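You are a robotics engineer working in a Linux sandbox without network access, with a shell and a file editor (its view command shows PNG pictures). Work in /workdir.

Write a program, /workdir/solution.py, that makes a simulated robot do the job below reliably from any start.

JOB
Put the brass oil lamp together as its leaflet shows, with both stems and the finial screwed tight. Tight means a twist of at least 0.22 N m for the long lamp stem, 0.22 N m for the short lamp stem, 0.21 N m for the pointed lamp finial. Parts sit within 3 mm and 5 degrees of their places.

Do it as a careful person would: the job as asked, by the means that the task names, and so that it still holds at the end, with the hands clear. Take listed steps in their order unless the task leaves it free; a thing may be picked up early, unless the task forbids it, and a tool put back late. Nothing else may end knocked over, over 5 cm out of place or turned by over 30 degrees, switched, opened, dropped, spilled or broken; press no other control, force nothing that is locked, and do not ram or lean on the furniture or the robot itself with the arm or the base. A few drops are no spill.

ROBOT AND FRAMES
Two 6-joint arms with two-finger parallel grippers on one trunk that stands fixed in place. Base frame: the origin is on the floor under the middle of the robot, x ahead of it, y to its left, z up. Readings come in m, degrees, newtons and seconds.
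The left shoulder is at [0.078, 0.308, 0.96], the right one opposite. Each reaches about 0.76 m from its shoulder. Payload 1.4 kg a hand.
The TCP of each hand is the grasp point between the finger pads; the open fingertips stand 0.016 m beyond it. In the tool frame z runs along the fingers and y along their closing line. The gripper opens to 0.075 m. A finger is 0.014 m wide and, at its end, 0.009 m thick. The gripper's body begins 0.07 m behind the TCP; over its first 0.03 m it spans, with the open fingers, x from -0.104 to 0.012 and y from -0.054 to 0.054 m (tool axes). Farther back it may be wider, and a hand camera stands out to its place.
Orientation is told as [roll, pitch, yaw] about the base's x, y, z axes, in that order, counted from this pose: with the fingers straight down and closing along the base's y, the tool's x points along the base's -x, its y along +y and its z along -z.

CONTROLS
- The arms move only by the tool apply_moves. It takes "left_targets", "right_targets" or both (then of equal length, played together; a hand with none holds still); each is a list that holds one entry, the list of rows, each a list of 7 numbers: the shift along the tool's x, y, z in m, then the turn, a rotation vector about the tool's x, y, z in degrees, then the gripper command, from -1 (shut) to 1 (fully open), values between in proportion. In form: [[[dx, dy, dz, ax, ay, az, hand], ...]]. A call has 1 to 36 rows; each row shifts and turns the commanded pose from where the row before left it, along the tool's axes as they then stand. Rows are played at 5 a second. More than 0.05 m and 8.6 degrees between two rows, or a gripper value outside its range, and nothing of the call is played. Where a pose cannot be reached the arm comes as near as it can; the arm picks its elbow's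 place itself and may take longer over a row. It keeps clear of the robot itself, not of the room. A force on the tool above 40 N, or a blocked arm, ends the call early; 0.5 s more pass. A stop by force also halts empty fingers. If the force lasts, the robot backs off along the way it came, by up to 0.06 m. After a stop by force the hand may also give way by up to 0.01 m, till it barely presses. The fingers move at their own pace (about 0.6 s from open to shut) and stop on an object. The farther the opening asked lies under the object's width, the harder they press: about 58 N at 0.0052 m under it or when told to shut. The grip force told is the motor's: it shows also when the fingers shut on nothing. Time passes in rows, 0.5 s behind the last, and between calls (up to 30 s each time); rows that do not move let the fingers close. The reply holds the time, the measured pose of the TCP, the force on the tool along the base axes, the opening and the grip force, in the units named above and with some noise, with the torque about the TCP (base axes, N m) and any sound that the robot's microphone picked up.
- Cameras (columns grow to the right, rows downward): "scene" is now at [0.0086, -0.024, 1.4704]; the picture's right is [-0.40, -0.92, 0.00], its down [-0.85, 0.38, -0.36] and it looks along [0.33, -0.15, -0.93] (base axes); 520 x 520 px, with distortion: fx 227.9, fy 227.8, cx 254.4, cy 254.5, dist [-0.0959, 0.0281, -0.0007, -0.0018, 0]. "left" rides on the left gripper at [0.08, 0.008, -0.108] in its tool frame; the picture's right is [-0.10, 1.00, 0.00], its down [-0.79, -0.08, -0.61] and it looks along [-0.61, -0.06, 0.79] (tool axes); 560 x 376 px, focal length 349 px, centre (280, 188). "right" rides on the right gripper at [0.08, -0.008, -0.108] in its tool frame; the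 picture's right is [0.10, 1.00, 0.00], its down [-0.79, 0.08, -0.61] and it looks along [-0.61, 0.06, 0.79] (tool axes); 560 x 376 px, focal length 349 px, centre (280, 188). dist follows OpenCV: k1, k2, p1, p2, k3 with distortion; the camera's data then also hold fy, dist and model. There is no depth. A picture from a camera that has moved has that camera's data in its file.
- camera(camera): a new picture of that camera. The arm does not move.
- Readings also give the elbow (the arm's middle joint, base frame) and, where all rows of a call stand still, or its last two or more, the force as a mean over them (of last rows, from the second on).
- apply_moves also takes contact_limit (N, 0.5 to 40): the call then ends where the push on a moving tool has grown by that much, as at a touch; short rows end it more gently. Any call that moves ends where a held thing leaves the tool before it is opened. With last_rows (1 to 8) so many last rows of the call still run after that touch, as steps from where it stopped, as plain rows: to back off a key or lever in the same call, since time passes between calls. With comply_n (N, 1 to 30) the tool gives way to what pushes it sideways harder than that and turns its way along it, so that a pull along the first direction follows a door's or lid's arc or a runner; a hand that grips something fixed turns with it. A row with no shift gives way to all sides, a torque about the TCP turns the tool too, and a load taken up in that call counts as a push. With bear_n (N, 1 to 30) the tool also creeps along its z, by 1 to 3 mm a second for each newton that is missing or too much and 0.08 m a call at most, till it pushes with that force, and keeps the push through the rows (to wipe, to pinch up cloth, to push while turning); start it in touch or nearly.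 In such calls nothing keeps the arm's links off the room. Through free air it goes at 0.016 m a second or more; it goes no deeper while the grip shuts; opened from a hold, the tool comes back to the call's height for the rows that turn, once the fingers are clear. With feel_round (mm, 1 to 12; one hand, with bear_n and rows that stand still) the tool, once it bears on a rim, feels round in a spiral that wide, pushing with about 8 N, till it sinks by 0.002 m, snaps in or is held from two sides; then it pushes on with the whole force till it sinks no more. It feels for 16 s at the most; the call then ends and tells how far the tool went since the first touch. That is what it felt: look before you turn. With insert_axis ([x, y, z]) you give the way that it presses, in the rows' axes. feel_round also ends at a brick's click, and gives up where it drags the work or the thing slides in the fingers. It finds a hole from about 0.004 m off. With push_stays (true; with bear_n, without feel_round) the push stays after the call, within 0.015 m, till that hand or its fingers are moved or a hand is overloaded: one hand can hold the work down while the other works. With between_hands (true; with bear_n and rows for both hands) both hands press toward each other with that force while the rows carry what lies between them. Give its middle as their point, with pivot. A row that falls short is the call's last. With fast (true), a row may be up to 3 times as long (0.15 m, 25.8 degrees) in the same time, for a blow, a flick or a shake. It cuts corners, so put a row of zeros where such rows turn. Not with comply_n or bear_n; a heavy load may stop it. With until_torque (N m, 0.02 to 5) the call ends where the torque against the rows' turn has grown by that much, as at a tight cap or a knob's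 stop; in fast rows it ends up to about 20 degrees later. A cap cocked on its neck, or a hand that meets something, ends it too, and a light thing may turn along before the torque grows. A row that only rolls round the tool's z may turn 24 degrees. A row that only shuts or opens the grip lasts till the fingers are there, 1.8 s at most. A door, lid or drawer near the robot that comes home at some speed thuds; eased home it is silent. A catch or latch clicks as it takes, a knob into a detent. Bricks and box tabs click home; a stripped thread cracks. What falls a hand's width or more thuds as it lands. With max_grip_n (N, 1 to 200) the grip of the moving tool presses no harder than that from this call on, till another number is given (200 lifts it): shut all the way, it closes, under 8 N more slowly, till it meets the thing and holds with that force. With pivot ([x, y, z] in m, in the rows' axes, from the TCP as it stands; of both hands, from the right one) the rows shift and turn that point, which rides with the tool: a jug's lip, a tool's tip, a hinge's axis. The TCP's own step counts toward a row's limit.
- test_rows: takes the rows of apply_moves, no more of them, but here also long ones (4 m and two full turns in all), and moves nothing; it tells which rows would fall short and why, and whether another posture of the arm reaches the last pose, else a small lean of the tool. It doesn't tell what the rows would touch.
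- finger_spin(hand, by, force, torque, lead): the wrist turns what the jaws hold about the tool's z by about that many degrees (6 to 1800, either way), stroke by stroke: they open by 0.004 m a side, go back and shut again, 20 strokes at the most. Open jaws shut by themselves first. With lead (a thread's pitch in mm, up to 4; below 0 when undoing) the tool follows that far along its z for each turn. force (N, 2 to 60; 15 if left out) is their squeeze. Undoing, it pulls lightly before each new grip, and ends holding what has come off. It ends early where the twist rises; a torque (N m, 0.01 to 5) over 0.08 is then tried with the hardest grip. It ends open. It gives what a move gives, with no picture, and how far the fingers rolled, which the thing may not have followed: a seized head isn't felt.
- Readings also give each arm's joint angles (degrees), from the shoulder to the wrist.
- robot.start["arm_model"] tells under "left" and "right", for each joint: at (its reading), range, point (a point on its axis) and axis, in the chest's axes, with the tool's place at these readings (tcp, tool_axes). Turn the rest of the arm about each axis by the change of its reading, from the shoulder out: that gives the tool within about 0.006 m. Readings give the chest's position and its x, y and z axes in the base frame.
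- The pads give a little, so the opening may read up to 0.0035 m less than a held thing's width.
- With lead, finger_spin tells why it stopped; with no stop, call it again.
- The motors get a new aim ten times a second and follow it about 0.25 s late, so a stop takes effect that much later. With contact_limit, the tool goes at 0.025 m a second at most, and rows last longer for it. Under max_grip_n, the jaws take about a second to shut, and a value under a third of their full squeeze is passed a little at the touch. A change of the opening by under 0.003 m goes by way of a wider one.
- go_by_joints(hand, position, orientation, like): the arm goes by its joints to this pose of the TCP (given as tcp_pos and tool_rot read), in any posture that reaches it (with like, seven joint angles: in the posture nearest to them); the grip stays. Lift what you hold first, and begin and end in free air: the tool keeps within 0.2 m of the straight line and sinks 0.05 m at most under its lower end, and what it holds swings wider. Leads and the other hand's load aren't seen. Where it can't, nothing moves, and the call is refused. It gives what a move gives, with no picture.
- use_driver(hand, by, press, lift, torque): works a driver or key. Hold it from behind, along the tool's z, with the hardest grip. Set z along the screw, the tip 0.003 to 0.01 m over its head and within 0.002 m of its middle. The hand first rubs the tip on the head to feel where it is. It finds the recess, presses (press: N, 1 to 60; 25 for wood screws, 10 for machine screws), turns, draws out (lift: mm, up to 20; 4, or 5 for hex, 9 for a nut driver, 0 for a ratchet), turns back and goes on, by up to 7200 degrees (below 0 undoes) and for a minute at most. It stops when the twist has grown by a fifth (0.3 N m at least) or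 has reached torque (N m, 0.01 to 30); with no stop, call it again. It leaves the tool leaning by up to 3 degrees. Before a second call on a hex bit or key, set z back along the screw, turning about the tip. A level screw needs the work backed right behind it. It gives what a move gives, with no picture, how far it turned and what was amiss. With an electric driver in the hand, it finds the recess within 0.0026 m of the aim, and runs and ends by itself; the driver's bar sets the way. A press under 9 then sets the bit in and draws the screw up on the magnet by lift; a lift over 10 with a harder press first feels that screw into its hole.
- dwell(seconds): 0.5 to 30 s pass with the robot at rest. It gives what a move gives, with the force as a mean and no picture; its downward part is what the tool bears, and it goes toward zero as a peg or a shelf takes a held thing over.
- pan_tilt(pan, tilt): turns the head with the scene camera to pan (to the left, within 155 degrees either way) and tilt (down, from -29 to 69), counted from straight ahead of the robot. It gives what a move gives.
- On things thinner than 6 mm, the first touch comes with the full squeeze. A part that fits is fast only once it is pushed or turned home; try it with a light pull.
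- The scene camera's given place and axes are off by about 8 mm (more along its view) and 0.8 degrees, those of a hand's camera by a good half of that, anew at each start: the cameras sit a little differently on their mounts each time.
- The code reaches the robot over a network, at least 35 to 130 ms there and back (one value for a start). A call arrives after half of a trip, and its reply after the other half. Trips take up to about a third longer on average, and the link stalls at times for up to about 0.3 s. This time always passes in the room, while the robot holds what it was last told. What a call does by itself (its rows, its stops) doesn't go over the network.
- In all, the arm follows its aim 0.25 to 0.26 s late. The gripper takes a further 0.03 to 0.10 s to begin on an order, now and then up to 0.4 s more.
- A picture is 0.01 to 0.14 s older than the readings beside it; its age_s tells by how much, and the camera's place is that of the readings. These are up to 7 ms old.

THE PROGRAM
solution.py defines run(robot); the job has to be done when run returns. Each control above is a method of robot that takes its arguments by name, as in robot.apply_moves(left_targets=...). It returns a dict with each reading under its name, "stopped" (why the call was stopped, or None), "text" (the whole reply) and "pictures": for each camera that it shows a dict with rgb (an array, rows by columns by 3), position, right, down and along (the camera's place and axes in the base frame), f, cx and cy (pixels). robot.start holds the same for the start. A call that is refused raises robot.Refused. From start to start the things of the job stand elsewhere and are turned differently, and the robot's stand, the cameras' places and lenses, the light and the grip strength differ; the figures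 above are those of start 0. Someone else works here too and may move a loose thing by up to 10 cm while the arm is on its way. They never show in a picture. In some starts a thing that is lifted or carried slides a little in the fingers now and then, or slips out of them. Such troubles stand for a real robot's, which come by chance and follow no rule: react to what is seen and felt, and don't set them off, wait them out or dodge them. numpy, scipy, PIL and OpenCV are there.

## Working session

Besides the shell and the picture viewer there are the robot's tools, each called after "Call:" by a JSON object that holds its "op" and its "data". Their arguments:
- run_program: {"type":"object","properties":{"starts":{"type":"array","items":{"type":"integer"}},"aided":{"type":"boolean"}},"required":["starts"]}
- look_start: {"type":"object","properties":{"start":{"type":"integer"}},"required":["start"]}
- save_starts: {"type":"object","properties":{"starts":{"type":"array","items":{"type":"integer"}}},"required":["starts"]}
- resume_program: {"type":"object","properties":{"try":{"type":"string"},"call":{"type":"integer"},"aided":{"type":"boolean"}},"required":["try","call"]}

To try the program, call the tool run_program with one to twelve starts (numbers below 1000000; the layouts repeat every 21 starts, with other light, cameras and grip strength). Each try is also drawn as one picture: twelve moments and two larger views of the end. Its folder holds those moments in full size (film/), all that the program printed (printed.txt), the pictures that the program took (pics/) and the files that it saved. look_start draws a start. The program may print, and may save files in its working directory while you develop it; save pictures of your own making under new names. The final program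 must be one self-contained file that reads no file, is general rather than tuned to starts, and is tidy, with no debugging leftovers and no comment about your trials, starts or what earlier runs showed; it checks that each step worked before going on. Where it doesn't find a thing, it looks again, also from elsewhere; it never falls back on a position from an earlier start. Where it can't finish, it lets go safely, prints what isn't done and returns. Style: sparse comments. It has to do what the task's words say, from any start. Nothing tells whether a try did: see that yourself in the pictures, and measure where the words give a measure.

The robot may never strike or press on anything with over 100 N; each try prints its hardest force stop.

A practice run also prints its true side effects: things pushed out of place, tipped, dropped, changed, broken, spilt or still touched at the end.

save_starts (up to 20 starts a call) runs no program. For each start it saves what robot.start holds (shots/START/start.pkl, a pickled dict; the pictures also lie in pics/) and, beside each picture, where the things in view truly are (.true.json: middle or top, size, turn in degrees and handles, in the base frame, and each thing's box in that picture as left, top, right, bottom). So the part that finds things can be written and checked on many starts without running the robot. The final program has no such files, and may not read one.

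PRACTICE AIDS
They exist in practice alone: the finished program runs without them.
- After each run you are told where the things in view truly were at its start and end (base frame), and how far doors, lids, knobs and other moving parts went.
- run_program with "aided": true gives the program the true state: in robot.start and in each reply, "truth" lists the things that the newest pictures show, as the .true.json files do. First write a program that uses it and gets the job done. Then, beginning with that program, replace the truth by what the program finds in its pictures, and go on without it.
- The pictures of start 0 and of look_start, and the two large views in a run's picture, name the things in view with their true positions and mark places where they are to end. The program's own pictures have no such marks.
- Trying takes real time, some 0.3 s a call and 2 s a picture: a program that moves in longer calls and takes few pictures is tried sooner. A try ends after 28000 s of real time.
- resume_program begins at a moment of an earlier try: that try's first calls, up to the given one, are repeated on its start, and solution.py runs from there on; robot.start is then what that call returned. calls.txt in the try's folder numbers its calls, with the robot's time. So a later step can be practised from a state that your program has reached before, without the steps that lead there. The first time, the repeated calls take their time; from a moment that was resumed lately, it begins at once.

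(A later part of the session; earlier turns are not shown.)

Call:
{"op": "run_program", "data": {"starts": [100,101,102,103,104,105,106,107,108,109]}}

```text
start 100: the program ran to its end; ended at 1004 s after 575 calls; force stops 0; side effects: none; picture: runs/031_start100/film.png
truly, at the start (base frame, m): lamp foot middle [0.507, -0.104, 0.773], turned -45.0 degrees; round drip dish middle [0.714, -0.149, 0.744], turned -52.0 degrees; ribbed lamp bead middle [0.36, 0.089, 0.745], turned 25.0 degrees; spouted oil dish middle [0.612, -0.265, 0.745], turned 38.0 degrees; long lamp stem middle [0.562, 0.035, 0.79], turned -39.0 degrees; short lamp stem middle [0.517, 0.146, 0.777], turned -102.0 degrees; pointed lamp finial middle [0.356, -0.056, 0.762], turned -170.0 degrees; red sweet box right inner wall middle [0.291, 0.161, 0.731], turned to 0.0 degrees (shut 90.0, open 0.0); red sweet box right wall top middle [0.266, 0.186, 0.731], turned to 0.0 degrees (shut 90.0, open 0.0); red sweet box right outer wall middle [0.241, 0.211, 0.731], turned to -0.0 degrees (shut 90.0, open 0.0); red sweet box right front ear middle [0.17, 0.155, 0.731], turned to -0.0 degrees (shut 90.0, open 0.0); red sweet box right back ear middle [0.298, 0.282, 0.731], turned to 0.0 degrees (shut 90.0, open 0.0); red sweet box right lid wing middle [0.356, 0.354, 0.731], turned to 0.0 degrees (shut 90.0, open 0.0); red sweet box middle [0.152, 0.301, 0.731], turned -45.0 degrees; red sweet box back wall middle [0.217, 0.365, 0.731], turned to -0.0 degrees (shut 90.0, open 0.0); red sweet box lid middle [0.28, 0.429, 0.731], turned to -0.0 degrees (shut 90.0, open 0.0)
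truly, at the end (base frame, m): lamp foot middle [0.507, -0.104, 0.773], turned -45.0 degrees; round drip dish middle [0.507, -0.104, 0.79], turned -37.0 degrees; ribbed lamp bead middle [0.507, -0.104, 0.897], turned -7.0 degrees; spouted oil dish middle [0.511, -0.107, 0.979], turned 55.0 degrees; long lamp stem middle [0.507, -0.104, 0.864], turned 111.0 degrees; short lamp stem middle [0.507, -0.104, 0.959], turned 39.0 degrees; pointed lamp finial middle [0.507, -0.104, 1.026], turned 153.0 degrees; red sweet box left lid wing middle [0.206, 0.504, 0.731], turned to 0.0 degrees (shut 90.0, open 0.0); red sweet box lid middle [0.28, 0.429, 0.731], turned to -0.0 degrees (shut 90.0, open 0.0); red sweet box back wall middle [0.217, 0.365, 0.731], turned to -0.0 degrees (shut 90.0, open 0.0); red sweet box tuck flap middle [0.341, 0.49, 0.731], turned to -0.0 degrees (shut 90.0, open 0.0); red sweet box middle [0.152, 0.301, 0.731], turned -45.0 degrees; fennel candy box middle [-0.007, 0.622, 0.739], turned -40.0 degrees; red sweet box right lid wing middle [0.356, 0.354, 0.731], turned to 0.0 degrees (shut 90.0, open 0.0); red sweet box right back ear middle [0.298, 0.282, 0.731], turned to 0.0 degrees (shut 90.0, open 0.0); coconut fudge bar middle [-0.078, 0.552, 0.738], turned -44.0 degrees
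truly, parts that move: red sweet box right inner wall turns from 90 (shut) to 0 (open) degrees: 0 at the start, 0 to 0 on the way, 0 at the end; red sweet box right wall top turns from 90 (shut) to 0 (open) degrees: 0 at the start, 0 to 0 on the way, 0 at the end; red sweet box right outer wall turns from 90 (shut) to 0 (open) degrees: -0 at the start, -0 to -0 on the way, -0 at the end; red sweet box right front ear turns from 90 (shut) to 0 (open) degrees: -0 at the start, -0 to -0 on the way, -0 at the end; red sweet box right back ear turns from 90 (shut) to 0 (open) degrees: 0 at the start, 0 to 0 on the way, 0 at the end; red sweet box right lid wing turns from 90 (shut) to 0 (open) degrees: 0 at the start, 0 to 0 on the way, 0 at the end; red sweet box back wall turns from 90 (shut) to 0 (open) degrees: -0 at the start, -0 to -0 on the way, -0 at the end; red sweet box lid turns from 90 (shut) to 0 (open) degrees: -0 at the start, -0 to -0 on the way, -0 at the end
The lamp is put together.

start 101: the program ran to its end; ended at 953 s after 515 calls; force stops 0; side effects: none; picture: runs/031_start101/film.png
truly, at the start (base frame, m): lamp foot middle [0.502, -0.17, 0.773], turned -45.0 degrees; round drip dish middle [0.7, -0.127, 0.744], turned -42.0 degrees; ribbed lamp bead middle [0.566, 0.011, 0.745], turned 35.0 degrees; spouted oil dish middle [0.576, -0.294, 0.745], turned -46.0 degrees; long lamp stem middle [0.31, 0.003, 0.79], turned -16.0 degrees; short lamp stem middle [0.444, -0.261, 0.777], turned -11.0 degrees; pointed lamp finial middle [0.404, 0.053, 0.762], turned 124.0 degrees; red sweet box right inner wall middle [0.291, 0.09, 0.731], turned to 0.0 degrees (shut 90.0, open 0.0); red sweet box right wall top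 middle [0.266, 0.115, 0.731], turned to 0.0 degrees (shut 90.0, open 0.0); red sweet box right outer wall middle [0.241, 0.141, 0.731], turned to -0.0 degrees (shut 90.0, open 0.0); red sweet box right back ear middle [0.298, 0.211, 0.731], turned to 0.0 degrees (shut 90.0, open 0.0); red sweet box right front ear middle [0.17, 0.084, 0.731], turned to -0.0 degrees (shut 90.0, open 0.0); red sweet box right lid wing middle [0.356, 0.283, 0.731], turned to 0.0 degrees (shut 90.0, open 0.0); red sweet box middle [0.152, 0.23, 0.731], turned -45.0 degrees; red sweet box back wall middle [0.217, 0.295, 0.731], turned to -0.0 degrees (shut 90.0, open 0.0); red sweet box lid middle [0.28, 0.358, 0.731], turned to -0.0 degrees (shut 90.0, open 0.0)
truly, at the end (base frame, m): lamp foot middle [0.502, -0.17, 0.773], turned -45.0 degrees; round drip dish middle [0.502, -0.169, 0.79], turned -52.0 degrees; ribbed lamp bead middle [0.503, -0.17, 0.897], turned 29.0 degrees; spouted oil dish middle [0.5, -0.174, 0.979], turned -32.0 degrees; long lamp stem middle [0.502, -0.17, 0.864], turned 111.0 degrees; short lamp stem middle [0.502, -0.17, 0.959], turned 147.0 degrees; pointed lamp finial middle [0.502, -0.17, 1.026], turned 72.0 degrees; red sweet box left lid wing middle [0.206, 0.434, 0.731], turned to 0.0 degrees (shut 90.0, open 0.0); red sweet box lid middle [0.28, 0.358, 0.731], turned to -0.0 degrees (shut 90.0, open 0.0); red sweet box tuck flap middle [0.341, 0.419, 0.731], turned to -0.0 degrees (shut 90.0, open 0.0); leaflet middle [0.095, 0.738, 0.863], turned -45.0 degrees; fennel candy box middle [-0.007, 0.552, 0.739], turned -40.0 degrees; red sweet box back wall middle [0.217, 0.295, 0.731], turned to -0.0 degrees (shut 90.0, open 0.0); coconut fudge bar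 middle [-0.078, 0.481, 0.738], turned -44.0 degrees; red sweet box middle [0.152, 0.23, 0.731], turned -45.0 degrees; red sweet box right lid wing middle [0.356, 0.283, 0.731], turned to 0.0 degrees (shut 90.0, open 0.0)
truly, parts that move: red sweet box right inner wall turns from 90 (shut) to 0 (open) degrees: 0 at the start, 0 to 0 on the way, 0 at the end; red sweet box right wall top turns from 90 (shut) to 0 (open) degrees: 0 at the start, 0 to 0 on the way, 0 at the end; red sweet box right outer wall turns from 90 (shut) to 0 (open) degrees: -0 at the start, -0 to -0 on the way, -0 at the end; red sweet box right back ear turns from 90 (shut) to 0 (open) degrees: 0 at the start, 0 to 0 on the way, 0 at the end; red sweet box right front ear turns from 90 (shut) to 0 (open) degrees: -0 at the start, -0 to -0 on the way, -0 at the end; red sweet box right lid wing turns from 90 (shut) to 0 (open) degrees: 0 at the start, 0 to 0 on the way, 0 at the end; red sweet box back wall turns from 90 (shut) to 0 (open) degrees: -0 at the start, -0 to -0 on the way, -0 at the end; red sweet box lid turns from 90 (shut) to 0 (open) degrees: -0 at the start, -0 to -0 on the way, -0 at the end
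The lamp is put together.

start 102: the program ran to its end; ended at 1084 s after 602 calls; force stops 0; side effects: none; picture: runs/031_start102/film.png
truly, at the start (base frame, m): lamp foot middle [0.416, 0.135, 0.773], turned 41.0 degrees; round drip dish middle [0.65, -0.126, 0.744], turned -37.0 degrees; ribbed lamp bead middle [0.555, -0.034, 0.745], turned 133.0 degrees; spouted oil dish middle [0.546, -0.261, 0.745], turned 48.0 degrees; long lamp stem middle [0.381, -0.002, 0.79], turned 108.0 degrees; short lamp stem middle [0.515, 0.044, 0.777], turned -56.0 degrees; pointed lamp finial middle [0.423, -0.061, 0.762], turned 0.0 degrees; red sweet box right inner wall middle [0.221, 0.161, 0.731], turned to 0.0 degrees (shut 90.0, open 0.0); red sweet box right wall top middle [0.196, 0.186, 0.731], turned to 0.0 degrees (shut 90.0, open 0.0); red sweet box right back ear middle [0.227, 0.282, 0.731], turned to 0.0 degrees (shut 90.0, open 0.0); red sweet box right outer wall middle [0.17, 0.211, 0.731], turned to -0.0 degrees (shut 90.0, open 0.0); red sweet box right lid wing middle [0.285, 0.354, 0.731], turned to 0.0 degrees (shut 90.0, open 0.0); leaflet middle [0.652, 0.172, 0.863], turned -42.0 degrees; red sweet box back wall middle [0.146, 0.365, 0.731], turned to -0.0 degrees (shut 90.0, open 0.0); red sweet box lid middle [0.21, 0.429, 0.731], turned to -0.0 degrees (shut 90.0, open 0.0); red sweet box tuck flap middle [0.271, 0.49, 0.731], turned to -0.0 degrees (shut 90.0, open 0.0)
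truly, at the end (base frame, m): lamp foot middle [0.416, 0.134, 0.773], turned 41.0 degrees; round drip dish middle [0.416, 0.135, 0.79], turned -4.0 degrees; ribbed lamp bead middle [0.416, 0.135, 0.897], turned 149.0 degrees; spouted oil dish middle [0.42, 0.133, 0.979], turned 80.0 degrees; long lamp stem middle [0.416, 0.134, 0.864], turned -84.0 degrees; short lamp stem middle [0.415, 0.134, 0.959], turned 125.0 degrees; pointed lamp finial middle [0.415, 0.134, 1.026], turned -13.0 degrees; red sweet box left lid wing middle [0.135, 0.504, 0.731], turned to 0.0 degrees (shut 90.0, open 0.0); red sweet box lid middle [0.21, 0.429, 0.731], turned to -0.0 degrees (shut 90.0, open 0.0); red sweet box tuck flap middle [0.271, 0.49, 0.731], turned to -0.0 degrees (shut 90.0, open 0.0); red sweet box back wall middle [0.146, 0.365, 0.731], turned to -0.0 degrees (shut 90.0, open 0.0); red sweet box right lid wing middle [0.285, 0.354, 0.731], turned to 0.0 degrees (shut 90.0, open 0.0); red sweet box right back ear middle [0.227, 0.282, 0.731], turned to 0.0 degrees (shut 90.0, open 0.0); red sweet box left inner wall middle [-0.058, 0.44, 0.731], turned to 0.0 degrees (shut 90.0, open 0.0); red sweet box right outer wall middle [0.17, 0.211, 0.731], turned to -0.0 degrees (shut 90.0, open 0.0); fennel candy box middle [-0.078, 0.622, 0.739], turned -40.0 degrees
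truly, parts that move: red sweet box right inner wall turns from 90 (shut) to 0 (open) degrees: 0 at the start, 0 to 0 on the way, 0 at the end; red sweet box right wall top turns from 90 (shut) to 0 (open) degrees: 0 at the start, 0 to 0 on the way, 0 at the end; red sweet box right back ear turns from 90 (shut) to 0 (open) degrees: 0 at the start, 0 to 0 on the way, 0 at the end; red sweet box right outer wall turns from 90 (shut) to 0 (open) degrees: -0 at the start, -0 to -0 on the way, -0 at the end; red sweet box right lid wing turns from 90 (shut) to 0 (open) degrees: 0 at the start, 0 to 0 on the way, 0 at the end; red sweet box back wall turns from 90 (shut) to 0 (open) degrees: -0 at the start, -0 to -0 on the way, -0 at the end; red sweet box lid turns from 90 (shut) to 0 (open) degrees: -0 at the start, -0 to -0 on the way, -0 at the end; red sweet box tuck flap turns from 90 (shut) to 0 (open) degrees: -0 at the start, -0 to -0 on the way, -0 at the end
The lamp is put together.

start 103: the program ran to its end; ended at 900 s after 519 calls; force stops 0; side effects: none; picture: runs/031_start103/film.png
truly, at the start (base frame, m): lamp foot middle [0.464, -0.146, 0.773], turned 146.0 degrees; round drip dish middle [0.666, -0.175, 0.744], turned -133.0 degrees; ribbed lamp bead middle [0.362, -0.039, 0.745], turned 124.0 degrees; spouted oil dish middle [0.574, -0.294, 0.745], turned 51.0 degrees; long lamp stem middle [0.434, 0.006, 0.79], turned 165.0 degrees; short lamp stem middle [0.397, 0.085, 0.777], turned -155.0 degrees; pointed lamp finial middle [0.314, -0.11, 0.762], turned -134.0 degrees; red sweet box tuck flap middle [0.306, 0.454, 0.731], turned to -0.0 degrees (shut 90.0, open 0.0); red sweet box lid middle [0.245,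 0.393, 0.731], turned to -0.0 degrees (shut 90.0, open 0.0); red sweet box right lid wing middle [0.32, 0.319, 0.731], turned to 0.0 degrees (shut 90.0, open 0.0); red sweet box left lid wing middle [0.17, 0.469, 0.731], turned to 0.0 degrees (shut 90.0, open 0.0); red sweet box back wall middle [0.181, 0.33, 0.731], turned to -0.0 degrees (shut 90.0, open 0.0); red sweet box right back ear middle [0.263, 0.247, 0.731], turned to 0.0 degrees (shut 90.0, open 0.0); red sweet box middle [0.117, 0.265, 0.731], turned -45.0 degrees; red sweet box right outer wall middle [0.206, 0.176, 0.731], turned to -0.0 degrees (shut 90.0, open 0.0); red sweet box right wall top middle [0.231, 0.151, 0.731], turned to 0.0 degrees (shut 90.0, open 0.0)
truly, at the end (base frame, m): lamp foot middle [0.464, -0.146, 0.773], turned 146.0 degrees; round drip dish middle [0.465, -0.145, 0.79], turned -121.0 degrees; ribbed lamp bead middle [0.464, -0.145, 0.897], turned 87.0 degrees; spouted oil dish middle [0.468, -0.148, 0.979], turned 67.0 degrees; long lamp stem middle [0.464, -0.146, 0.864], turned -46.0 degrees; short lamp stem middle [0.464, -0.146, 0.959], turned -21.0 degrees; pointed lamp finial middle [0.464, -0.146, 1.026], turned -173.0 degrees; red sweet box left lid wing middle [0.17, 0.469, 0.731], turned to 0.0 degrees (shut 90.0, open 0.0); red sweet box lid middle [0.245, 0.393, 0.731], turned to -0.0 degrees (shut 90.0, open 0.0); red sweet box tuck flap middle [0.306, 0.454, 0.731], turned to -0.0 degrees (shut 90.0, open 0.0); red sweet box back wall middle [0.181, 0.33, 0.731], turned to -0.0 degrees (shut 90.0, open 0.0); red sweet box right lid wing middle [0.32, 0.319, 0.731], turned to 0.0 degrees (shut 90.0, open 0.0); fennel candy box middle [-0.042, 0.587, 0.739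], turned -40.0 degrees; leaflet middle [0.059, 0.773, 0.863], turned -45.0 degrees; red sweet box middle [0.117, 0.265, 0.731], turned -45.0 degrees; red sweet box right back ear middle [0.263, 0.247, 0.731], turned to 0.0 degrees (shut 90.0, open 0.0)
truly, parts that move: red sweet box tuck flap turns from 90 (shut) to 0 (open) degrees: -0 at the start, -0 to -0 on the way, -0 at the end; red sweet box lid turns from 90 (shut) to 0 (open) degrees: -0 at the start, -0 to -0 on the way, -0 at the end; red sweet box right lid wing turns from 90 (shut) to 0 (open) degrees: 0 at the start, 0 to 0 on the way, 0 at the end; red sweet box left lid wing turns from 90 (shut) to 0 (open) degrees: 0 at the start, 0 to 0 on the way, 0 at the end; red sweet box back wall turns from 90 (shut) to 0 (open) degrees: -0 at the start, -0 to -0 on the way, -0 at the end; red sweet box right back ear turns from 90 (shut) to 0 (open) degrees: 0 at the start, 0 to 0 on the way, 0 at the end; red sweet box right outer wall turns from 90 (shut) to 0 (open) degrees: -0 at the start, -0 to -0 on the way, -0 at the end; red sweet box right wall top turns from 90 (shut) to 0 (open) degrees: 0 at the start, 0 to 0 on the way, 0 at the end
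The lamp is put together.

start 104: the program ran to its end; ended at 1100 s after 595 calls; force stops 0; side effects: none; picture: runs/031_start104/film.png
truly, at the start (base frame, m): lamp foot middle [0.397, -0.186, 0.773], turned 87.0 degrees; round drip dish middle [0.592, -0.327, 0.744], turned -83.0 degrees; ribbed lamp bead middle [0.401, -0.033, 0.745], turned 177.0 degrees; spouted oil dish middle [0.414, -0.355, 0.745], turned 53.0 degrees; long lamp stem middle [0.61, -0.178, 0.79], turned 167.0 degrees; short lamp stem middle [0.529, -0.08, 0.777], turned -128.0 degrees; pointed lamp finial middle [0.52, 0.074, 0.762], turned -44.0 degrees; red sweet box right front ear middle [0.38, 0.239, 0.731], turned to -0.0 degrees (shut 90.0, open 0.0); red sweet box right inner wall middle [0.47, 0.158, 0.731], turned to 0.0 degrees (shut 90.0, open 0.0); red sweet box right wall top middle [0.47, 0.193, 0.731], turned to 0.0 degrees (shut 90.0, open 0.0); red sweet box right outer wall middle [0.47, 0.229, 0.731], turned to -0.0 degrees (shut 90.0, open 0.0); red sweet box front wall middle [0.379, 0.355, 0.731], turned to 0.0 degrees (shut 90.0, open 0.0); red sweet box right back ear middle [0.56, 0.239, 0.731], turned to 0.0 degrees (shut 90.0, open 0.0)
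truly, at the end (base frame, m): lamp foot middle [0.397, -0.186, 0.773], turned 86.0 degrees; round drip dish middle [0.397, -0.185, 0.79], turned -71.0 degrees; ribbed lamp bead middle [0.398, -0.185, 0.897], turned 153.0 degrees; spouted oil dish middle [0.401, -0.189, 0.979], turned 45.0 degrees; long lamp stem middle [0.397, -0.186, 0.864], turned -40.0 degrees; short lamp stem middle [0.397, -0.186, 0.959], turned 38.0 degrees; pointed lamp finial middle [0.397, -0.186, 1.026], turned -87.0 degrees; red sweet box left front ear middle [0.38, 0.471, 0.731], turned to -0.0 degrees (shut 90.0, open 0.0); red sweet box front wall middle [0.379, 0.355, 0.731], turned to 0.0 degrees (shut 90.0, open 0.0); peanut brittle bar middle [0.385, 0.695, 0.738], turned -93.0 degrees; red sweet box left outer wall middle [0.47, 0.481, 0.731], turned to -0.0 degrees (shut 90.0, open 0.0); red sweet box left wall top middle [0.47, 0.517, 0.731], turned to 0.0 degrees (shut 90.0, open 0.0); red sweet box left inner wall middle [0.47, 0.552, 0.731], turned to 0.0 degrees (shut 90.0, open 0.0); red sweet box middle [0.47, 0.355, 0.731], turned -90.0 degrees; red sweet box right front ear middle [0.38, 0.239, 0.731], turned to -0.0 degrees (shut 90.0, open 0.0); coconut fudge bar middle [0.485, 0.695, 0.738], turned -89.0 degrees
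truly, parts that move: red sweet box right front ear turns from 90 (shut) to 0 (open) degrees: -0 at the start, -0 to -0 on the way, -0 at the end; red sweet box right inner wall turns from 90 (shut) to 0 (open) degrees: 0 at the start, 0 to 0 on the way, 0 at the end; red sweet box right wall top turns from 90 (shut) to 0 (open) degrees: 0 at the start, 0 to 0 on the way, 0 at the end; red sweet box right outer wall turns from 90 (shut) to 0 (open) degrees: -0 at the start, -0 to -0 on the way, -0 at the end; red sweet box front wall turns from 90 (shut) to 0 (open) degrees: 0 at the start, 0 to 0 on the way, 0 at the end; red sweet box right back ear turns from 90 (shut) to 0 (open) degrees: 0 at the start, 0 to 0 on the way, 0 at the end; red sweet box left front ear turns from 90 (shut) to 0 (open) degrees: -0 at the start, -0 to -0 on the way, -0 at the end; red sweet box left outer wall turns from 90 (shut) to 0 (open) degrees: -0 at the start, -0 to -0 on the way, -0 at the end
The lamp is put together.

start 105: the program ran to its end; ended at 972 s after 558 calls; force stops 4, the hardest at 44 N; side effects: none; picture: runs/031_start105/film.png
truly, at the start (base frame, m): lamp foot middle [0.428, -0.098, 0.773], turned -47.0 degrees; round drip dish middle [0.667, -0.116, 0.744], turned -44.0 degrees; ribbed lamp bead middle [0.567, 0.025, 0.745], turned 0.0 degrees; spouted oil dish middle [0.574, -0.291, 0.745], turned -67.0 degrees; long lamp stem middle [0.349, 0.032, 0.79], turned 133.0 degrees; short lamp stem middle [0.3, -0.039, 0.777], turned -137.0 degrees; pointed lamp finial middle [0.468, -0.249, 0.762], turned 125.0 degrees; red sweet box right inner wall middle [0.221, 0.161, 0.731], turned to 0.0 degrees (shut 90.0, open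 0.0); red sweet box right wall top middle [0.196, 0.186, 0.731], turned to 0.0 degrees (shut 90.0, open 0.0); red sweet box right outer wall middle [0.17, 0.211, 0.731], turned to -0.0 degrees (shut 90.0, open 0.0); red sweet box right back ear middle [0.227, 0.282, 0.731], turned to 0.0 degrees (shut 90.0, open 0.0); red sweet box right lid wing middle [0.285, 0.354, 0.731], turned to 0.0 degrees (shut 90.0, open 0.0); leaflet middle [0.682, 0.131, 0.863], turned -46.0 degrees; red sweet box back wall middle [0.146, 0.365, 0.731], turned to -0.0 degrees (shut 90.0, open 0.0); red sweet box lid middle [0.21, 0.429, 0.731], turned to -0.0 degrees (shut 90.0, open 0.0)
truly, at the end (base frame, m): lamp foot middle [0.479, -0.157, 0.773], turned -46.0 degrees; round drip dish middle [0.478, -0.157, 0.79], turned -46.0 degrees; ribbed lamp bead middle [0.479, -0.157, 0.897], turned -25.0 degrees; spouted oil dish middle [0.476, -0.159, 0.979], turned -57.0 degrees; long lamp stem middle [0.479, -0.157, 0.864], turned -99.0 degrees; short lamp stem middle [0.479, -0.157, 0.959], turned -12.0 degrees; pointed lamp finial middle [0.479, -0.157, 1.026], turned 54.0 degrees; red sweet box left lid wing middle [0.135, 0.504, 0.731], turned to 0.0 degrees (shut 90.0, open 0.0); red sweet box lid middle [0.21, 0.429, 0.731], turned to -0.0 degrees (shut 90.0, open 0.0); red sweet box tuck flap middle [0.271, 0.49, 0.731], turned to -0.0 degrees (shut 90.0, open 0.0); red sweet box back wall middle [0.146, 0.365, 0.731], turned to -0.0 degrees (shut 90.0, open 0.0); red sweet box right lid wing middle [0.285, 0.354, 0.731], turned to 0.0 degrees (shut 90.0, open 0.0); red sweet box right back ear middle [0.227, 0.282, 0.731], turned to 0.0 degrees (shut 90.0, open 0.0); red sweet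 box left inner wall middle [-0.058, 0.44, 0.731], turned to 0.0 degrees (shut 90.0, open 0.0); fennel candy box middle [-0.078, 0.622, 0.739], turned -40.0 degrees; leaflet middle [0.024, 0.809, 0.863], turned -45.0 degrees
truly, parts that move: red sweet box right inner wall turns from 90 (shut) to 0 (open) degrees: 0 at the start, 0 to 0 on the way, 0 at the end; red sweet box right wall top turns from 90 (shut) to 0 (open) degrees: 0 at the start, 0 to 0 on the way, 0 at the end; red sweet box right outer wall turns from 90 (shut) to 0 (open) degrees: -0 at the start, -0 to -0 on the way, -0 at the end; red sweet box right back ear turns from 90 (shut) to 0 (open) degrees: 0 at the start, 0 to 0 on the way, 0 at the end; red sweet box right lid wing turns from 90 (shut) to 0 (open) degrees: 0 at the start, 0 to 0 on the way, 0 at the end; red sweet box back wall turns from 90 (shut) to 0 (open) degrees: -0 at the start, -0 to -0 on the way, -0 at the end; red sweet box lid turns from 90 (shut) to 0 (open) degrees: -0 at the start, -0 to -0 on the way, -0 at the end; red sweet box left lid wing turns from 90 (shut) to 0 (open) degrees: 0 at the start, 0 to 0 on the way, 0 at the end
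The lamp is put together.

start 106: the program ran to its end; ended at 909 s after 496 calls; force stops 0; side effects: none; picture: runs/031_start106/film.png
truly, at the start (base frame, m): lamp foot middle [0.491, -0.172, 0.773], turned 48.0 degrees; round drip dish middle [0.726, -0.17, 0.744], turned -42.0 degrees; ribbed lamp bead middle [0.605, -0.008, 0.745], turned 180.0 degrees; spouted oil dish middle [0.607, -0.314, 0.745], turned 56.0 degrees; long lamp stem middle [0.332, -0.029, 0.79], turned 131.0 degrees; short lamp stem middle [0.506, 0.046, 0.777], turned -4.0 degrees; pointed lamp finial middle [0.391, 0.013, 0.762], turned -16.0 degrees; red sweet box tuck flap middle [0.341, 0.419, 0.731], turned to -0.0 degrees (shut 90.0, open 0.0); red sweet box left lid wing middle [0.206, 0.434, 0.731], turned to 0.0 degrees (shut 90.0, open 0.0); red sweet box lid middle [0.28, 0.358, 0.731], turned to -0.0 degrees (shut 90.0, open 0.0); red sweet box back wall middle [0.217, 0.295, 0.731], turned to -0.0 degrees (shut 90.0, open 0.0); red sweet box right lid wing middle [0.356, 0.283, 0.731], turned to 0.0 degrees (shut 90.0, open 0.0); red sweet box right back ear middle [0.298, 0.211, 0.731], turned to 0.0 degrees (shut 90.0, open 0.0); red sweet box middle [0.152, 0.23, 0.731], turned -45.0 degrees; leaflet middle [0.095, 0.738, 0.863], turned -45.0 degrees; red sweet box right outer wall middle [0.241, 0.141, 0.731], turned to -0.0 degrees (shut 90.0, open 0.0)
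truly, at the end (base frame, m): lamp foot middle [0.491, -0.172, 0.773], turned 47.0 degrees; round drip dish middle [0.49, -0.172, 0.79], turned -34.0 degrees; ribbed lamp bead middle [0.491, -0.172, 0.897], turned 173.0 degrees; spouted oil dish middle [0.495, -0.173, 0.979], turned 72.0 degrees; long lamp stem middle [0.491, -0.172, 0.864], turned -95.0 degrees; short lamp stem middle [0.491, -0.172, 0.959], turned 119.0 degrees; pointed lamp finial middle [0.491, -0.172, 1.026], turned -69.0 degrees; red sweet box left lid wing middle [0.206, 0.434, 0.731], turned to 0.0 degrees (shut 90.0, open 0.0); leaflet middle [0.095, 0.738, 0.863], turned -45.0 degrees; fennel candy box middle [-0.007, 0.552, 0.739], turned -40.0 degrees; red sweet box lid middle [0.28, 0.358, 0.731], turned to -0.0 degrees (shut 90.0, open 0.0); red sweet box tuck flap middle [0.341, 0.419, 0.731], turned to -0.0 degrees (shut 90.0, open 0.0); red sweet box back wall middle [0.217, 0.295, 0.731], turned to -0.0 degrees (shut 90.0, open 0.0); coconut fudge bar middle [-0.078, 0.481, 0.738], turned -44.0 degrees; red sweet box middle [0.152, 0.23, 0.731], turned -45.0 degrees; red sweet box right lid wing middle [0.356, 0.283, 0.731], turned to 0.0 degrees (shut 90.0, open 0.0)
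truly, parts that move: red sweet box tuck flap turns from 90 (shut) to 0 (open) degrees: -0 at the start, -0 to -0 on the way, -0 at the end; red sweet box left lid wing turns from 90 (shut) to 0 (open) degrees: 0 at the start, 0 to 0 on the way, 0 at the end; red sweet box lid turns from 90 (shut) to 0 (open) degrees: -0 at the start, -0 to -0 on the way, -0 at the end; red sweet box back wall turns from 90 (shut) to 0 (open) degrees: -0 at the start, -0 to -0 on the way, -0 at the end; red sweet box right lid wing turns from 90 (shut) to 0 (open) degrees: 0 at the start, 0 to 0 on the way, 0 at the end; red sweet box right back ear turns from 90 (shut) to 0 (open) degrees: 0 at the start, 0 to 0 on the way, 0 at the end; red sweet box right outer wall turns from 90 (shut) to 0 (open) degrees: -0 at the start, -0 to -0 on the way, -0 at the end; red sweet box right inner wall turns from 90 (shut) to 0 (open) degrees: 0 at the start, 0 to 0 on the way, 0 at the end
The lamp is put together.

start 107: the program ran to its end; ended at 415 s after 221 calls; force stops 0; side effects: none; picture: runs/031_start107/film.png
truly, at the start (base frame, m): lamp foot middle [0.422, -0.088, 0.773], turned -65.0 degrees; round drip dish middle [0.684, -0.139, 0.744], turned 27.0 degrees; ribbed lamp bead middle [0.485, 0.064, 0.745], turned -74.0 degrees; spouted oil dish middle [0.507, -0.258, 0.745], turned -19.0 degrees; long lamp stem middle [0.532, -0.016, 0.79], turned 154.0 degrees; short lamp stem middle [0.276, -0.026, 0.777], turned -75.0 degrees; pointed lamp finial middle [0.329, 0.068, 0.762], turned 130.0 degrees; red sweet box right inner wall middle [0.221, 0.161, 0.731], turned to 0.0 degrees (shut 90.0, open 0.0); red sweet box right wall top middle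 [0.196, 0.186, 0.731], turned to 0.0 degrees (shut 90.0, open 0.0); red sweet box right back ear middle [0.227, 0.282, 0.731], turned to 0.0 degrees (shut 90.0, open 0.0); red sweet box right outer wall middle [0.17, 0.211, 0.731], turned to -0.0 degrees (shut 90.0, open 0.0); red sweet box right lid wing middle [0.285, 0.354, 0.731], turned to 0.0 degrees (shut 90.0, open 0.0); red sweet box back wall middle [0.146, 0.365, 0.731], turned to -0.0 degrees (shut 90.0, open 0.0); leaflet middle [0.687, 0.15, 0.863], turned -44.0 degrees; red sweet box lid middle [0.21, 0.429, 0.731], turned to -0.0 degrees (shut 90.0, open 0.0); red sweet box tuck flap middle [0.271, 0.49, 0.731], turned to -0.0 degrees (shut 90.0, open 0.0)
truly, at the end (base frame, m): lamp foot middle [0.422, -0.088, 0.773], turned -66.0 degrees; round drip dish middle [0.422, -0.088, 0.79], turned 42.0 degrees; ribbed lamp bead middle [0.422, -0.088, 0.897], turned -81.0 degrees; spouted oil dish middle [0.507, -0.258, 0.745], turned -19.0 degrees; long lamp stem middle [0.422, -0.088, 0.864], turned -41.0 degrees; short lamp stem middle [0.233, -0.027, 0.747], turned -85.0 degrees; pointed lamp finial middle [0.329, 0.069, 0.762], turned 130.0 degrees; red sweet box left lid wing middle [0.135, 0.504, 0.731], turned to 0.0 degrees (shut 90.0, open 0.0); red sweet box lid middle [0.21, 0.429, 0.731], turned to -0.0 degrees (shut 90.0, open 0.0); red sweet box tuck flap middle [0.271, 0.49, 0.731], turned to -0.0 degrees (shut 90.0, open 0.0); red sweet box back wall middle [0.146, 0.365, 0.731], turned to -0.0 degrees (shut 90.0, open 0.0); red sweet box right lid wing middle [0.285, 0.354, 0.731], turned to 0.0 degrees (shut 90.0, open 0.0); red sweet box right back ear middle [0.227, 0.282, 0.731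], turned to 0.0 degrees (shut 90.0, open 0.0); red sweet box right outer wall middle [0.17, 0.211, 0.731], turned to -0.0 degrees (shut 90.0, open 0.0); red sweet box right wall top middle [0.196, 0.186, 0.731], turned to 0.0 degrees (shut 90.0, open 0.0); red sweet box right inner wall middle [0.221, 0.161, 0.731], turned to 0.0 degrees (shut 90.0, open 0.0)
truly, parts that move: red sweet box right inner wall turns from 90 (shut) to 0 (open) degrees: 0 at the start, 0 to 0 on the way, 0 at the end; red sweet box right wall top turns from 90 (shut) to 0 (open) degrees: 0 at the start, 0 to 0 on the way, 0 at the end; red sweet box right back ear turns from 90 (shut) to 0 (open) degrees: 0 at the start, 0 to 0 on the way, 0 at the end; red sweet box right outer wall turns from 90 (shut) to 0 (open) degrees: -0 at the start, -0 to -0 on the way, -0 at the end; red sweet box right lid wing turns from 90 (shut) to 0 (open) degrees: 0 at the start, 0 to 0 on the way, 0 at the end; red sweet box back wall turns from 90 (shut) to 0 (open) degrees: -0 at the start, -0 to -0 on the way, -0 at the end; red sweet box lid turns from 90 (shut) to 0 (open) degrees: -0 at the start, -0 to -0 on the way, -0 at the end; red sweet box tuck flap turns from 90 (shut) to 0 (open) degrees: -0 at the start, -0 to -0 on the way, -0 at the end
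Stopped: there is no place to put the finial down
Not mounted: short stem, oil dish, finial

start 108: the program ran to its end; ended at 921 s after 511 calls; force stops 0; side effects: none; picture: runs/031_start108/film.png
truly, at the start (base frame, m): lamp foot middle [0.496, -0.139, 0.773], turned 76.0 degrees; round drip dish middle [0.704, -0.073, 0.744], turned -54.0 degrees; ribbed lamp bead middle [0.451, 0.11, 0.745], turned -81.0 degrees; spouted oil dish middle [0.638, -0.271, 0.745], turned -163.0 degrees; long lamp stem middle [0.317, 0.035, 0.79], turned -1.0 degrees; short lamp stem middle [0.419, 0.033, 0.777], turned -122.0 degrees; pointed lamp finial middle [0.564, -0.012, 0.762], turned 107.0 degrees; red sweet box right inner wall middle [0.291, 0.161, 0.731], turned to 0.0 degrees (shut 90.0, open 0.0); red sweet box right wall top middle [0.266, 0.186, 0.731], turned to 0.0 degrees (shut 90.0, open 0.0); red sweet box right outer wall middle [0.241, 0.211, 0.731], turned to -0.0 degrees (shut 90.0, open 0.0); red sweet box right front ear middle [0.17, 0.155, 0.731], turned to -0.0 degrees (shut 90.0, open 0.0); red sweet box right back ear middle [0.298, 0.282, 0.731], turned to 0.0 degrees (shut 90.0, open 0.0); red sweet box middle [0.152, 0.301, 0.731], turned -45.0 degrees; red sweet box right lid wing middle [0.356, 0.354, 0.731], turned to 0.0 degrees (shut 90.0, open 0.0); red sweet box back wall middle [0.217, 0.365, 0.731], turned to -0.0 degrees (shut 90.0, open 0.0); red sweet box lid middle [0.28, 0.429, 0.731], turned to -0.0 degrees (shut 90.0, open 0.0)
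truly, at the end (base frame, m): lamp foot middle [0.496, -0.139, 0.773], turned 75.0 degrees; round drip dish middle [0.496, -0.139, 0.79], turned -63.0 degrees; ribbed lamp bead middle [0.496, -0.14, 0.897], turned -109.0 degrees; spouted oil dish middle [0.494, -0.136, 0.979], turned -153.0 degrees; long lamp stem middle [0.496, -0.139, 0.864], turned 131.0 degrees; short lamp stem middle [0.496, -0.139, 0.959], turned 17.0 degrees; pointed lamp finial middle [0.496, -0.139, 1.026], turned 103.0 degrees; red sweet box left lid wing middle [0.206, 0.504, 0.731], turned to 0.0 degrees (shut 90.0, open 0.0); red sweet box lid middle [0.28, 0.429, 0.731], turned to -0.0 degrees (shut 90.0, open 0.0); red sweet box back wall middle [0.217, 0.365, 0.731], turned to -0.0 degrees (shut 90.0, open 0.0); red sweet box tuck flap middle [0.341, 0.49, 0.731], turned to -0.0 degrees (shut 90.0, open 0.0); red sweet box middle [0.152, 0.301, 0.731], turned -45.0 degrees; fennel candy box middle [-0.007, 0.622, 0.739], turned -40.0 degrees; red sweet box right lid wing middle [0.356, 0.354, 0.731], turned to 0.0 degrees (shut 90.0, open 0.0); red sweet box right back ear middle [0.298, 0.282, 0.731], turned to 0.0 degrees (shut 90.0, open 0.0); leaflet middle [0.095, 0.809, 0.863], turned -45.0 degrees
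truly, parts that move: red sweet box right inner wall turns from 90 (shut) to 0 (open) degrees: 0 at the start, 0 to 0 on the way, 0 at the end; red sweet box right wall top turns from 90 (shut) to 0 (open) degrees: 0 at the start, 0 to 0 on the way, 0 at the end; red sweet box right outer wall turns from 90 (shut) to 0 (open) degrees: -0 at the start, -0 to -0 on the way, -0 at the end; red sweet box right front ear turns from 90 (shut) to 0 (open) degrees: -0 at the start, -0 to -0 on the way, -0 at the end; red sweet box right back ear turns from 90 (shut) to 0 (open) degrees: 0 at the start, 0 to 0 on the way, 0 at the end; red sweet box right lid wing turns from 90 (shut) to 0 (open) degrees: 0 at the start, 0 to 0 on the way, 0 at the end; red sweet box back wall turns from 90 (shut) to 0 (open) degrees: -0 at the start, -0 to -0 on the way, -0 at the end; red sweet box lid turns from 90 (shut) to 0 (open) degrees: -0 at the start, -0 to -0 on the way, -0 at the end
The lamp is put together.

start 109: the program ran to its end; ended at 661 s after 335 calls; force stops 0; side effects: none; picture: runs/031_start109/film.png
truly, at the start (base frame, m): lamp foot middle [0.493, -0.2, 0.773], turned 108.0 degrees; round drip dish middle [0.745, -0.214, 0.744], turned -122.0 degrees; ribbed lamp bead middle [0.642, -0.108, 0.745], turned -170.0 degrees; spouted oil dish middle [0.614, -0.328, 0.745], turned -19.0 degrees; long lamp stem middle [0.39, 0.08, 0.79], turned 121.0 degrees; short lamp stem middle [0.461, 0.061, 0.777], turned 175.0 degrees; pointed lamp finial middle [0.483, -0.033, 0.762], turned 119.0 degrees; red sweet box tuck flap middle [0.341, 0.419, 0.731], turned to -0.0 degrees (shut 90.0, open 0.0); red sweet box lid middle [0.28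, 0.358, 0.731], turned to -0.0 degrees (shut 90.0, open 0.0); red sweet box left lid wing middle [0.206, 0.434, 0.731], turned to 0.0 degrees (shut 90.0, open 0.0); red sweet box back wall middle [0.217, 0.295, 0.731], turned to -0.0 degrees (shut 90.0, open 0.0); red sweet box right lid wing middle [0.356, 0.283, 0.731], turned to 0.0 degrees (shut 90.0, open 0.0); red sweet box right back ear middle [0.298, 0.211, 0.731], turned to 0.0 degrees (shut 90.0, open 0.0); red sweet box middle [0.152, 0.23, 0.731], turned -45.0 degrees; red sweet box right outer wall middle [0.241, 0.141, 0.731], turned to -0.0 degrees (shut 90.0, open 0.0); red sweet box right wall top middle [0.266, 0.115, 0.731], turned to 0.0 degrees (shut 90.0, open 0.0)
truly, at the end (base frame, m): lamp foot middle [0.521, -0.244, 0.773], turned 109.0 degrees; round drip dish middle [0.521, -0.244, 0.79], turned -114.0 degrees; ribbed lamp bead middle [0.521, -0.244, 0.897], turned -180.0 degrees; spouted oil dish middle [0.517, -0.246, 0.979], turned -64.0 degrees; long lamp stem middle [0.521, -0.244, 0.864], turned -119.0 degrees; short lamp stem middle [0.521, -0.244, 0.959], turned -59.0 degrees; pointed lamp finial middle [0.479, -0.026, 0.762], turned 113.0 degrees; red sweet box left lid wing middle [0.206, 0.434, 0.731], turned to 0.0 degrees (shut 90.0, open 0.0); red sweet box lid middle [0.28, 0.358, 0.731], turned to -0.0 degrees (shut 90.0, open 0.0); red sweet box tuck flap middle [0.341, 0.419, 0.731], turned to -0.0 degrees (shut 90.0, open 0.0); leaflet middle [0.095, 0.738, 0.863], turned -45.0 degrees; fennel candy box middle [-0.007, 0.552, 0.739], turned -40.0 degrees; red sweet box back wall middle [0.217, 0.295, 0.731], turned to -0.0 degrees (shut 90.0, open 0.0); coconut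 fudge bar middle [-0.078, 0.481, 0.738], turned -44.0 degrees; red sweet box middle [0.152, 0.23, 0.731], turned -45.0 degrees; red sweet box right lid wing middle [0.356, 0.283, 0.731], turned to 0.0 degrees (shut 90.0, open 0.0)
truly, parts that move: red sweet box tuck flap turns from 90 (shut) to 0 (open) degrees: -0 at the start, -0 to -0 on the way, -0 at the end; red sweet box lid turns from 90 (shut) to 0 (open) degrees: -0 at the start, -0 to -0 on the way, -0 at the end; red sweet box left lid wing turns from 90 (shut) to 0 (open) degrees: 0 at the start, 0 to 0 on the way, 0 at the end; red sweet box back wall turns from 90 (shut) to 0 (open) degrees: -0 at the start, -0 to -0 on the way, -0 at the end; red sweet box right lid wing turns from 90 (shut) to 0 (open) degrees: 0 at the start, 0 to 0 on the way, 0 at the end; red sweet box right back ear turns from 90 (shut) to 0 (open) degrees: 0 at the start, 0 to 0 on the way, 0 at the end; red sweet box right outer wall turns from 90 (shut) to 0 (open) degrees: -0 at the start, -0 to -0 on the way, -0 at the end; red sweet box right wall top turns from 90 (shut) to 0 (open) degrees: 0 at the start, 0 to 0 on the way, 0 at the end
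Stopped: there is no place to put the finial down
Not mounted: finial
```

View /workdir/runs/031_start107/film.png

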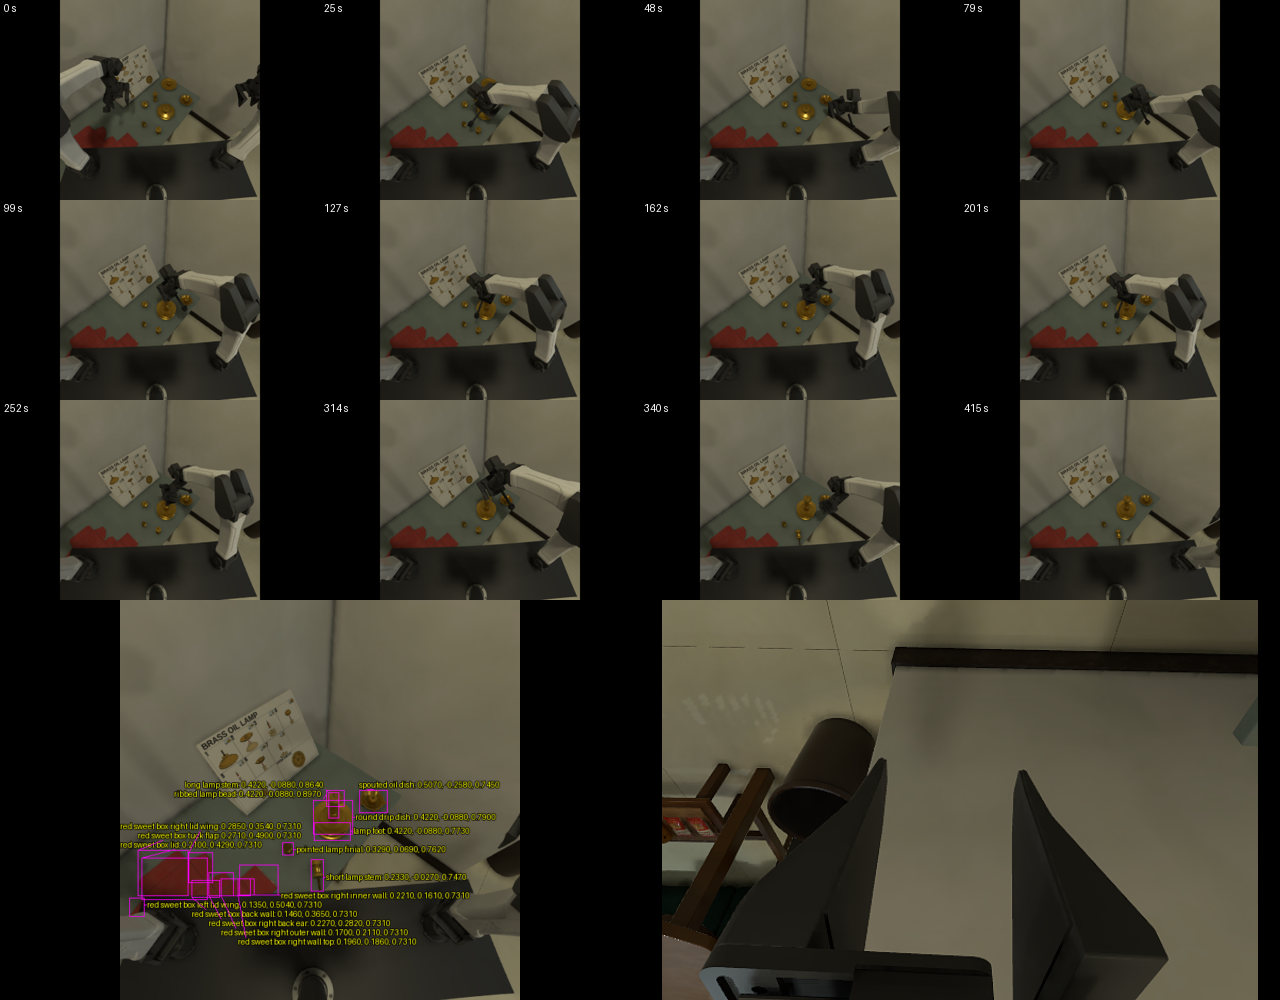

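```bash
cd /workdir/runs; ls 031_start107 031_start107/pics | head -30; tail -75 031_start107/calls.txt | cut -c1-200
```

```text
031_start107:
calls.txt
film
film.png
pics
printed.txt
solution.py

031_start107/pics:
000_left.json
000_left.png
000_right.json
000_right.png
000_scene.json
000_scene.png
004_scene.json
004_scene.png
007_right.json
007_right.png
009_right.json
009_right.png
012_right.json
012_right.png
015_right.json
015_right.png
017_right.json
017_right.png
020_right.json
020_right.png
022_right.json
147 270.9 s apply_moves
148 272.6 s apply_moves
149 273.8 s apply_moves
150 275.0 s apply_moves
151 276.2 s apply_moves
152 277.4 s apply_moves
153 278.8 s apply_moves
154 278.9 s camera
155 279.3 s camera
156 283.1 s apply_moves
157 284.3 s apply_moves
158 284.4 s camera
159 286.1 s apply_moves
160 286.1 s camera
161 288.2 s apply_moves
162 288.3 s camera
163 290.3 s apply_moves
164 291.5 s apply_moves
165 291.6 s camera
166 295.8 s apply_moves
167 295.9 s camera
168 296.3 s camera
169 298.0 s apply_moves
170 299.2 s apply_moves
171 300.8 s apply_moves
172 300.9 s camera
173 302.6 s apply_moves
174 304.2 s apply_moves
175 305.6 s apply_moves
176 307.0 s apply_moves
177 307.1 s camera
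178 310.6 s apply_moves
179 311.8 s apply_moves
180 313.2 s apply_moves
181 313.3 s camera
182 313.8 s camera
183 317.2 s apply_moves
184 318.4 s apply_moves
185 318.5 s camera
186 320.3 s apply_moves
187 320.4 s camera
188 322.4 s apply_moves
189 322.5 s camera
190 324.1 s apply_moves
191 325.3 s apply_moves
192 326.5 s apply_moves
193 327.7 s apply_moves
194 327.8 s camera
195 330.9 s apply_moves
196 333.1 s apply_moves
197 333.2 s camera
198 333.9 s camera
199 337.0 s apply_moves
200 337.1 s camera
201 339.0 s apply_moves
202 339.1 s camera
203 339.5 s camera
204 340.1 s camera
205 344.3 s apply_moves
206 345.7 s apply_moves
207 345.8 s camera
208 347.5 s apply_moves
209 347.6 s camera
210 349.5 s apply_moves
211 349.6 s camera
212 351.1 s apply_moves
213 352.8 s apply_moves
214 354.0 s apply_moves
215 354.1 s camera
216 378.3 s apply_moves
217 401.6 s apply_moves
218 405.6 s apply_moves
219 406.8 s apply_moves
220 408.4 s apply_moves
221 414.9 s apply_moves
```

```bash
cd /workdir/dev; cat mont.py; P=../runs/031_start107/pics; python3 mont.py 4 0.7 $(ls $P/{185,187,189,194,197,198,200,202,203,204,207,215}_*.png)
```

```text
import sys, cv2, numpy as np
def mont(files,cols=2,scale=1.0,rot=True,out='/workdir/dev/v.png',gain=1.0):
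    ims=[]
    for f in files:
        im=cv2.imread(f) if isinstance(f,str) else f
        if rot and im.shape[0]!=im.shape[1]: im=cv2.rotate(im,cv2.ROTATE_180)
        im=cv2.resize(im,None,fx=scale,fy=scale,interpolation=cv2.INTER_CUBIC)
        im=np.clip(im*gain,0,255).astype(np.uint8)
        if isinstance(f,str): cv2.putText(im,f.split('/')[-1][:-4],(3,14),0,0.5,(0,255,255),1)
        ims.append(im)
    h=max(i.shape[0] for i in ims);w=max(i.shape[1] for i in ims)
    ims=[np.pad(i,((0,h-i.shape[0]),(0,w-i.shape[1]),(0,0))) for i in ims]
    while len(ims)%cols: ims.append(np.zeros_like(ims[0]))
    cv2.imwrite(out,np.vstack([np.hstack(ims[i:i+cols]) for i in range(0,len(ims),cols)]))
if __name__=='__main__':
    mont(sys.argv[3:],int(sys.argv[1]),float(sys.argv[2]),gain=1.0 if sys.argv[3].endswith("jpg") else 1.4)ls: cannot access '../runs/031_start107/pics/187_*.png': No such file or directory
ls: cannot access '../runs/031_start107/pics/189_*.png': No such file or directory
ls: cannot access '../runs/031_start107/pics/194_*.png': No such file or directory
ls: cannot access '../runs/031_start107/pics/197_*.png': No such file or directory
ls: cannot access '../runs/031_start107/pics/200_*.png': No such file or directory
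ls: cannot access '../runs/031_start107/pics/202_*.png': No such file or directory
ls: cannot access '../runs/031_start107/pics/204_*.png': No such file or directory
ls: cannot access '../runs/031_start107/pics/207_*.png': No such file or directory
ls: cannot access '../runs/031_start107/pics/215_*.png': No such file or directory
```

View /workdir/dev/v.png

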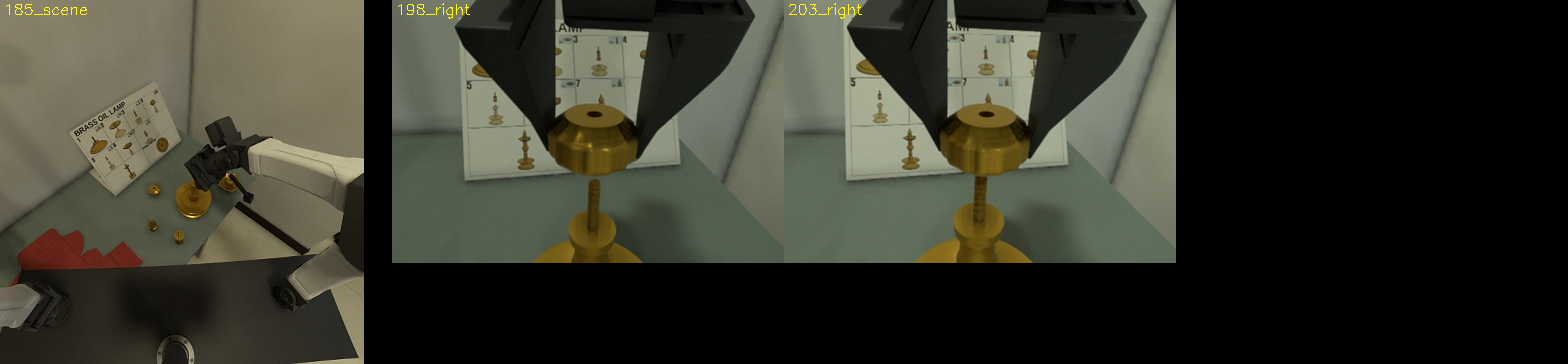

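```bash
cd /workdir/dev; python3 mont.py 4 0.7 $(ls ../runs/031_start107/pics/*.png | tail -12); cp v.png v1.png; python3 mont.py 4 0.7 $(ls ../runs/031_start109/pics/*.png | tail -12); tail -25 ../runs/031_start109/calls.txt
```

```text
311 559.5 s apply_moves
312 560.9 s apply_moves
313 561.0 s camera
314 564.7 s apply_moves
315 565.9 s apply_moves
316 567.3 s apply_moves
317 567.5 s camera
318 567.9 s camera
319 572.5 s apply_moves
320 574.0 s apply_moves
321 574.2 s camera
322 575.9 s apply_moves
323 576.0 s camera
324 578.1 s apply_moves
325 578.2 s camera
326 580.3 s apply_moves
327 581.5 s apply_moves
328 583.8 s apply_moves
329 583.9 s camera
330 587.1 s apply_moves
331 619.4 s apply_moves
332 651.0 s apply_moves
333 653.3 s apply_moves
334 655.1 s apply_moves
335 661.1 s apply_moves
```

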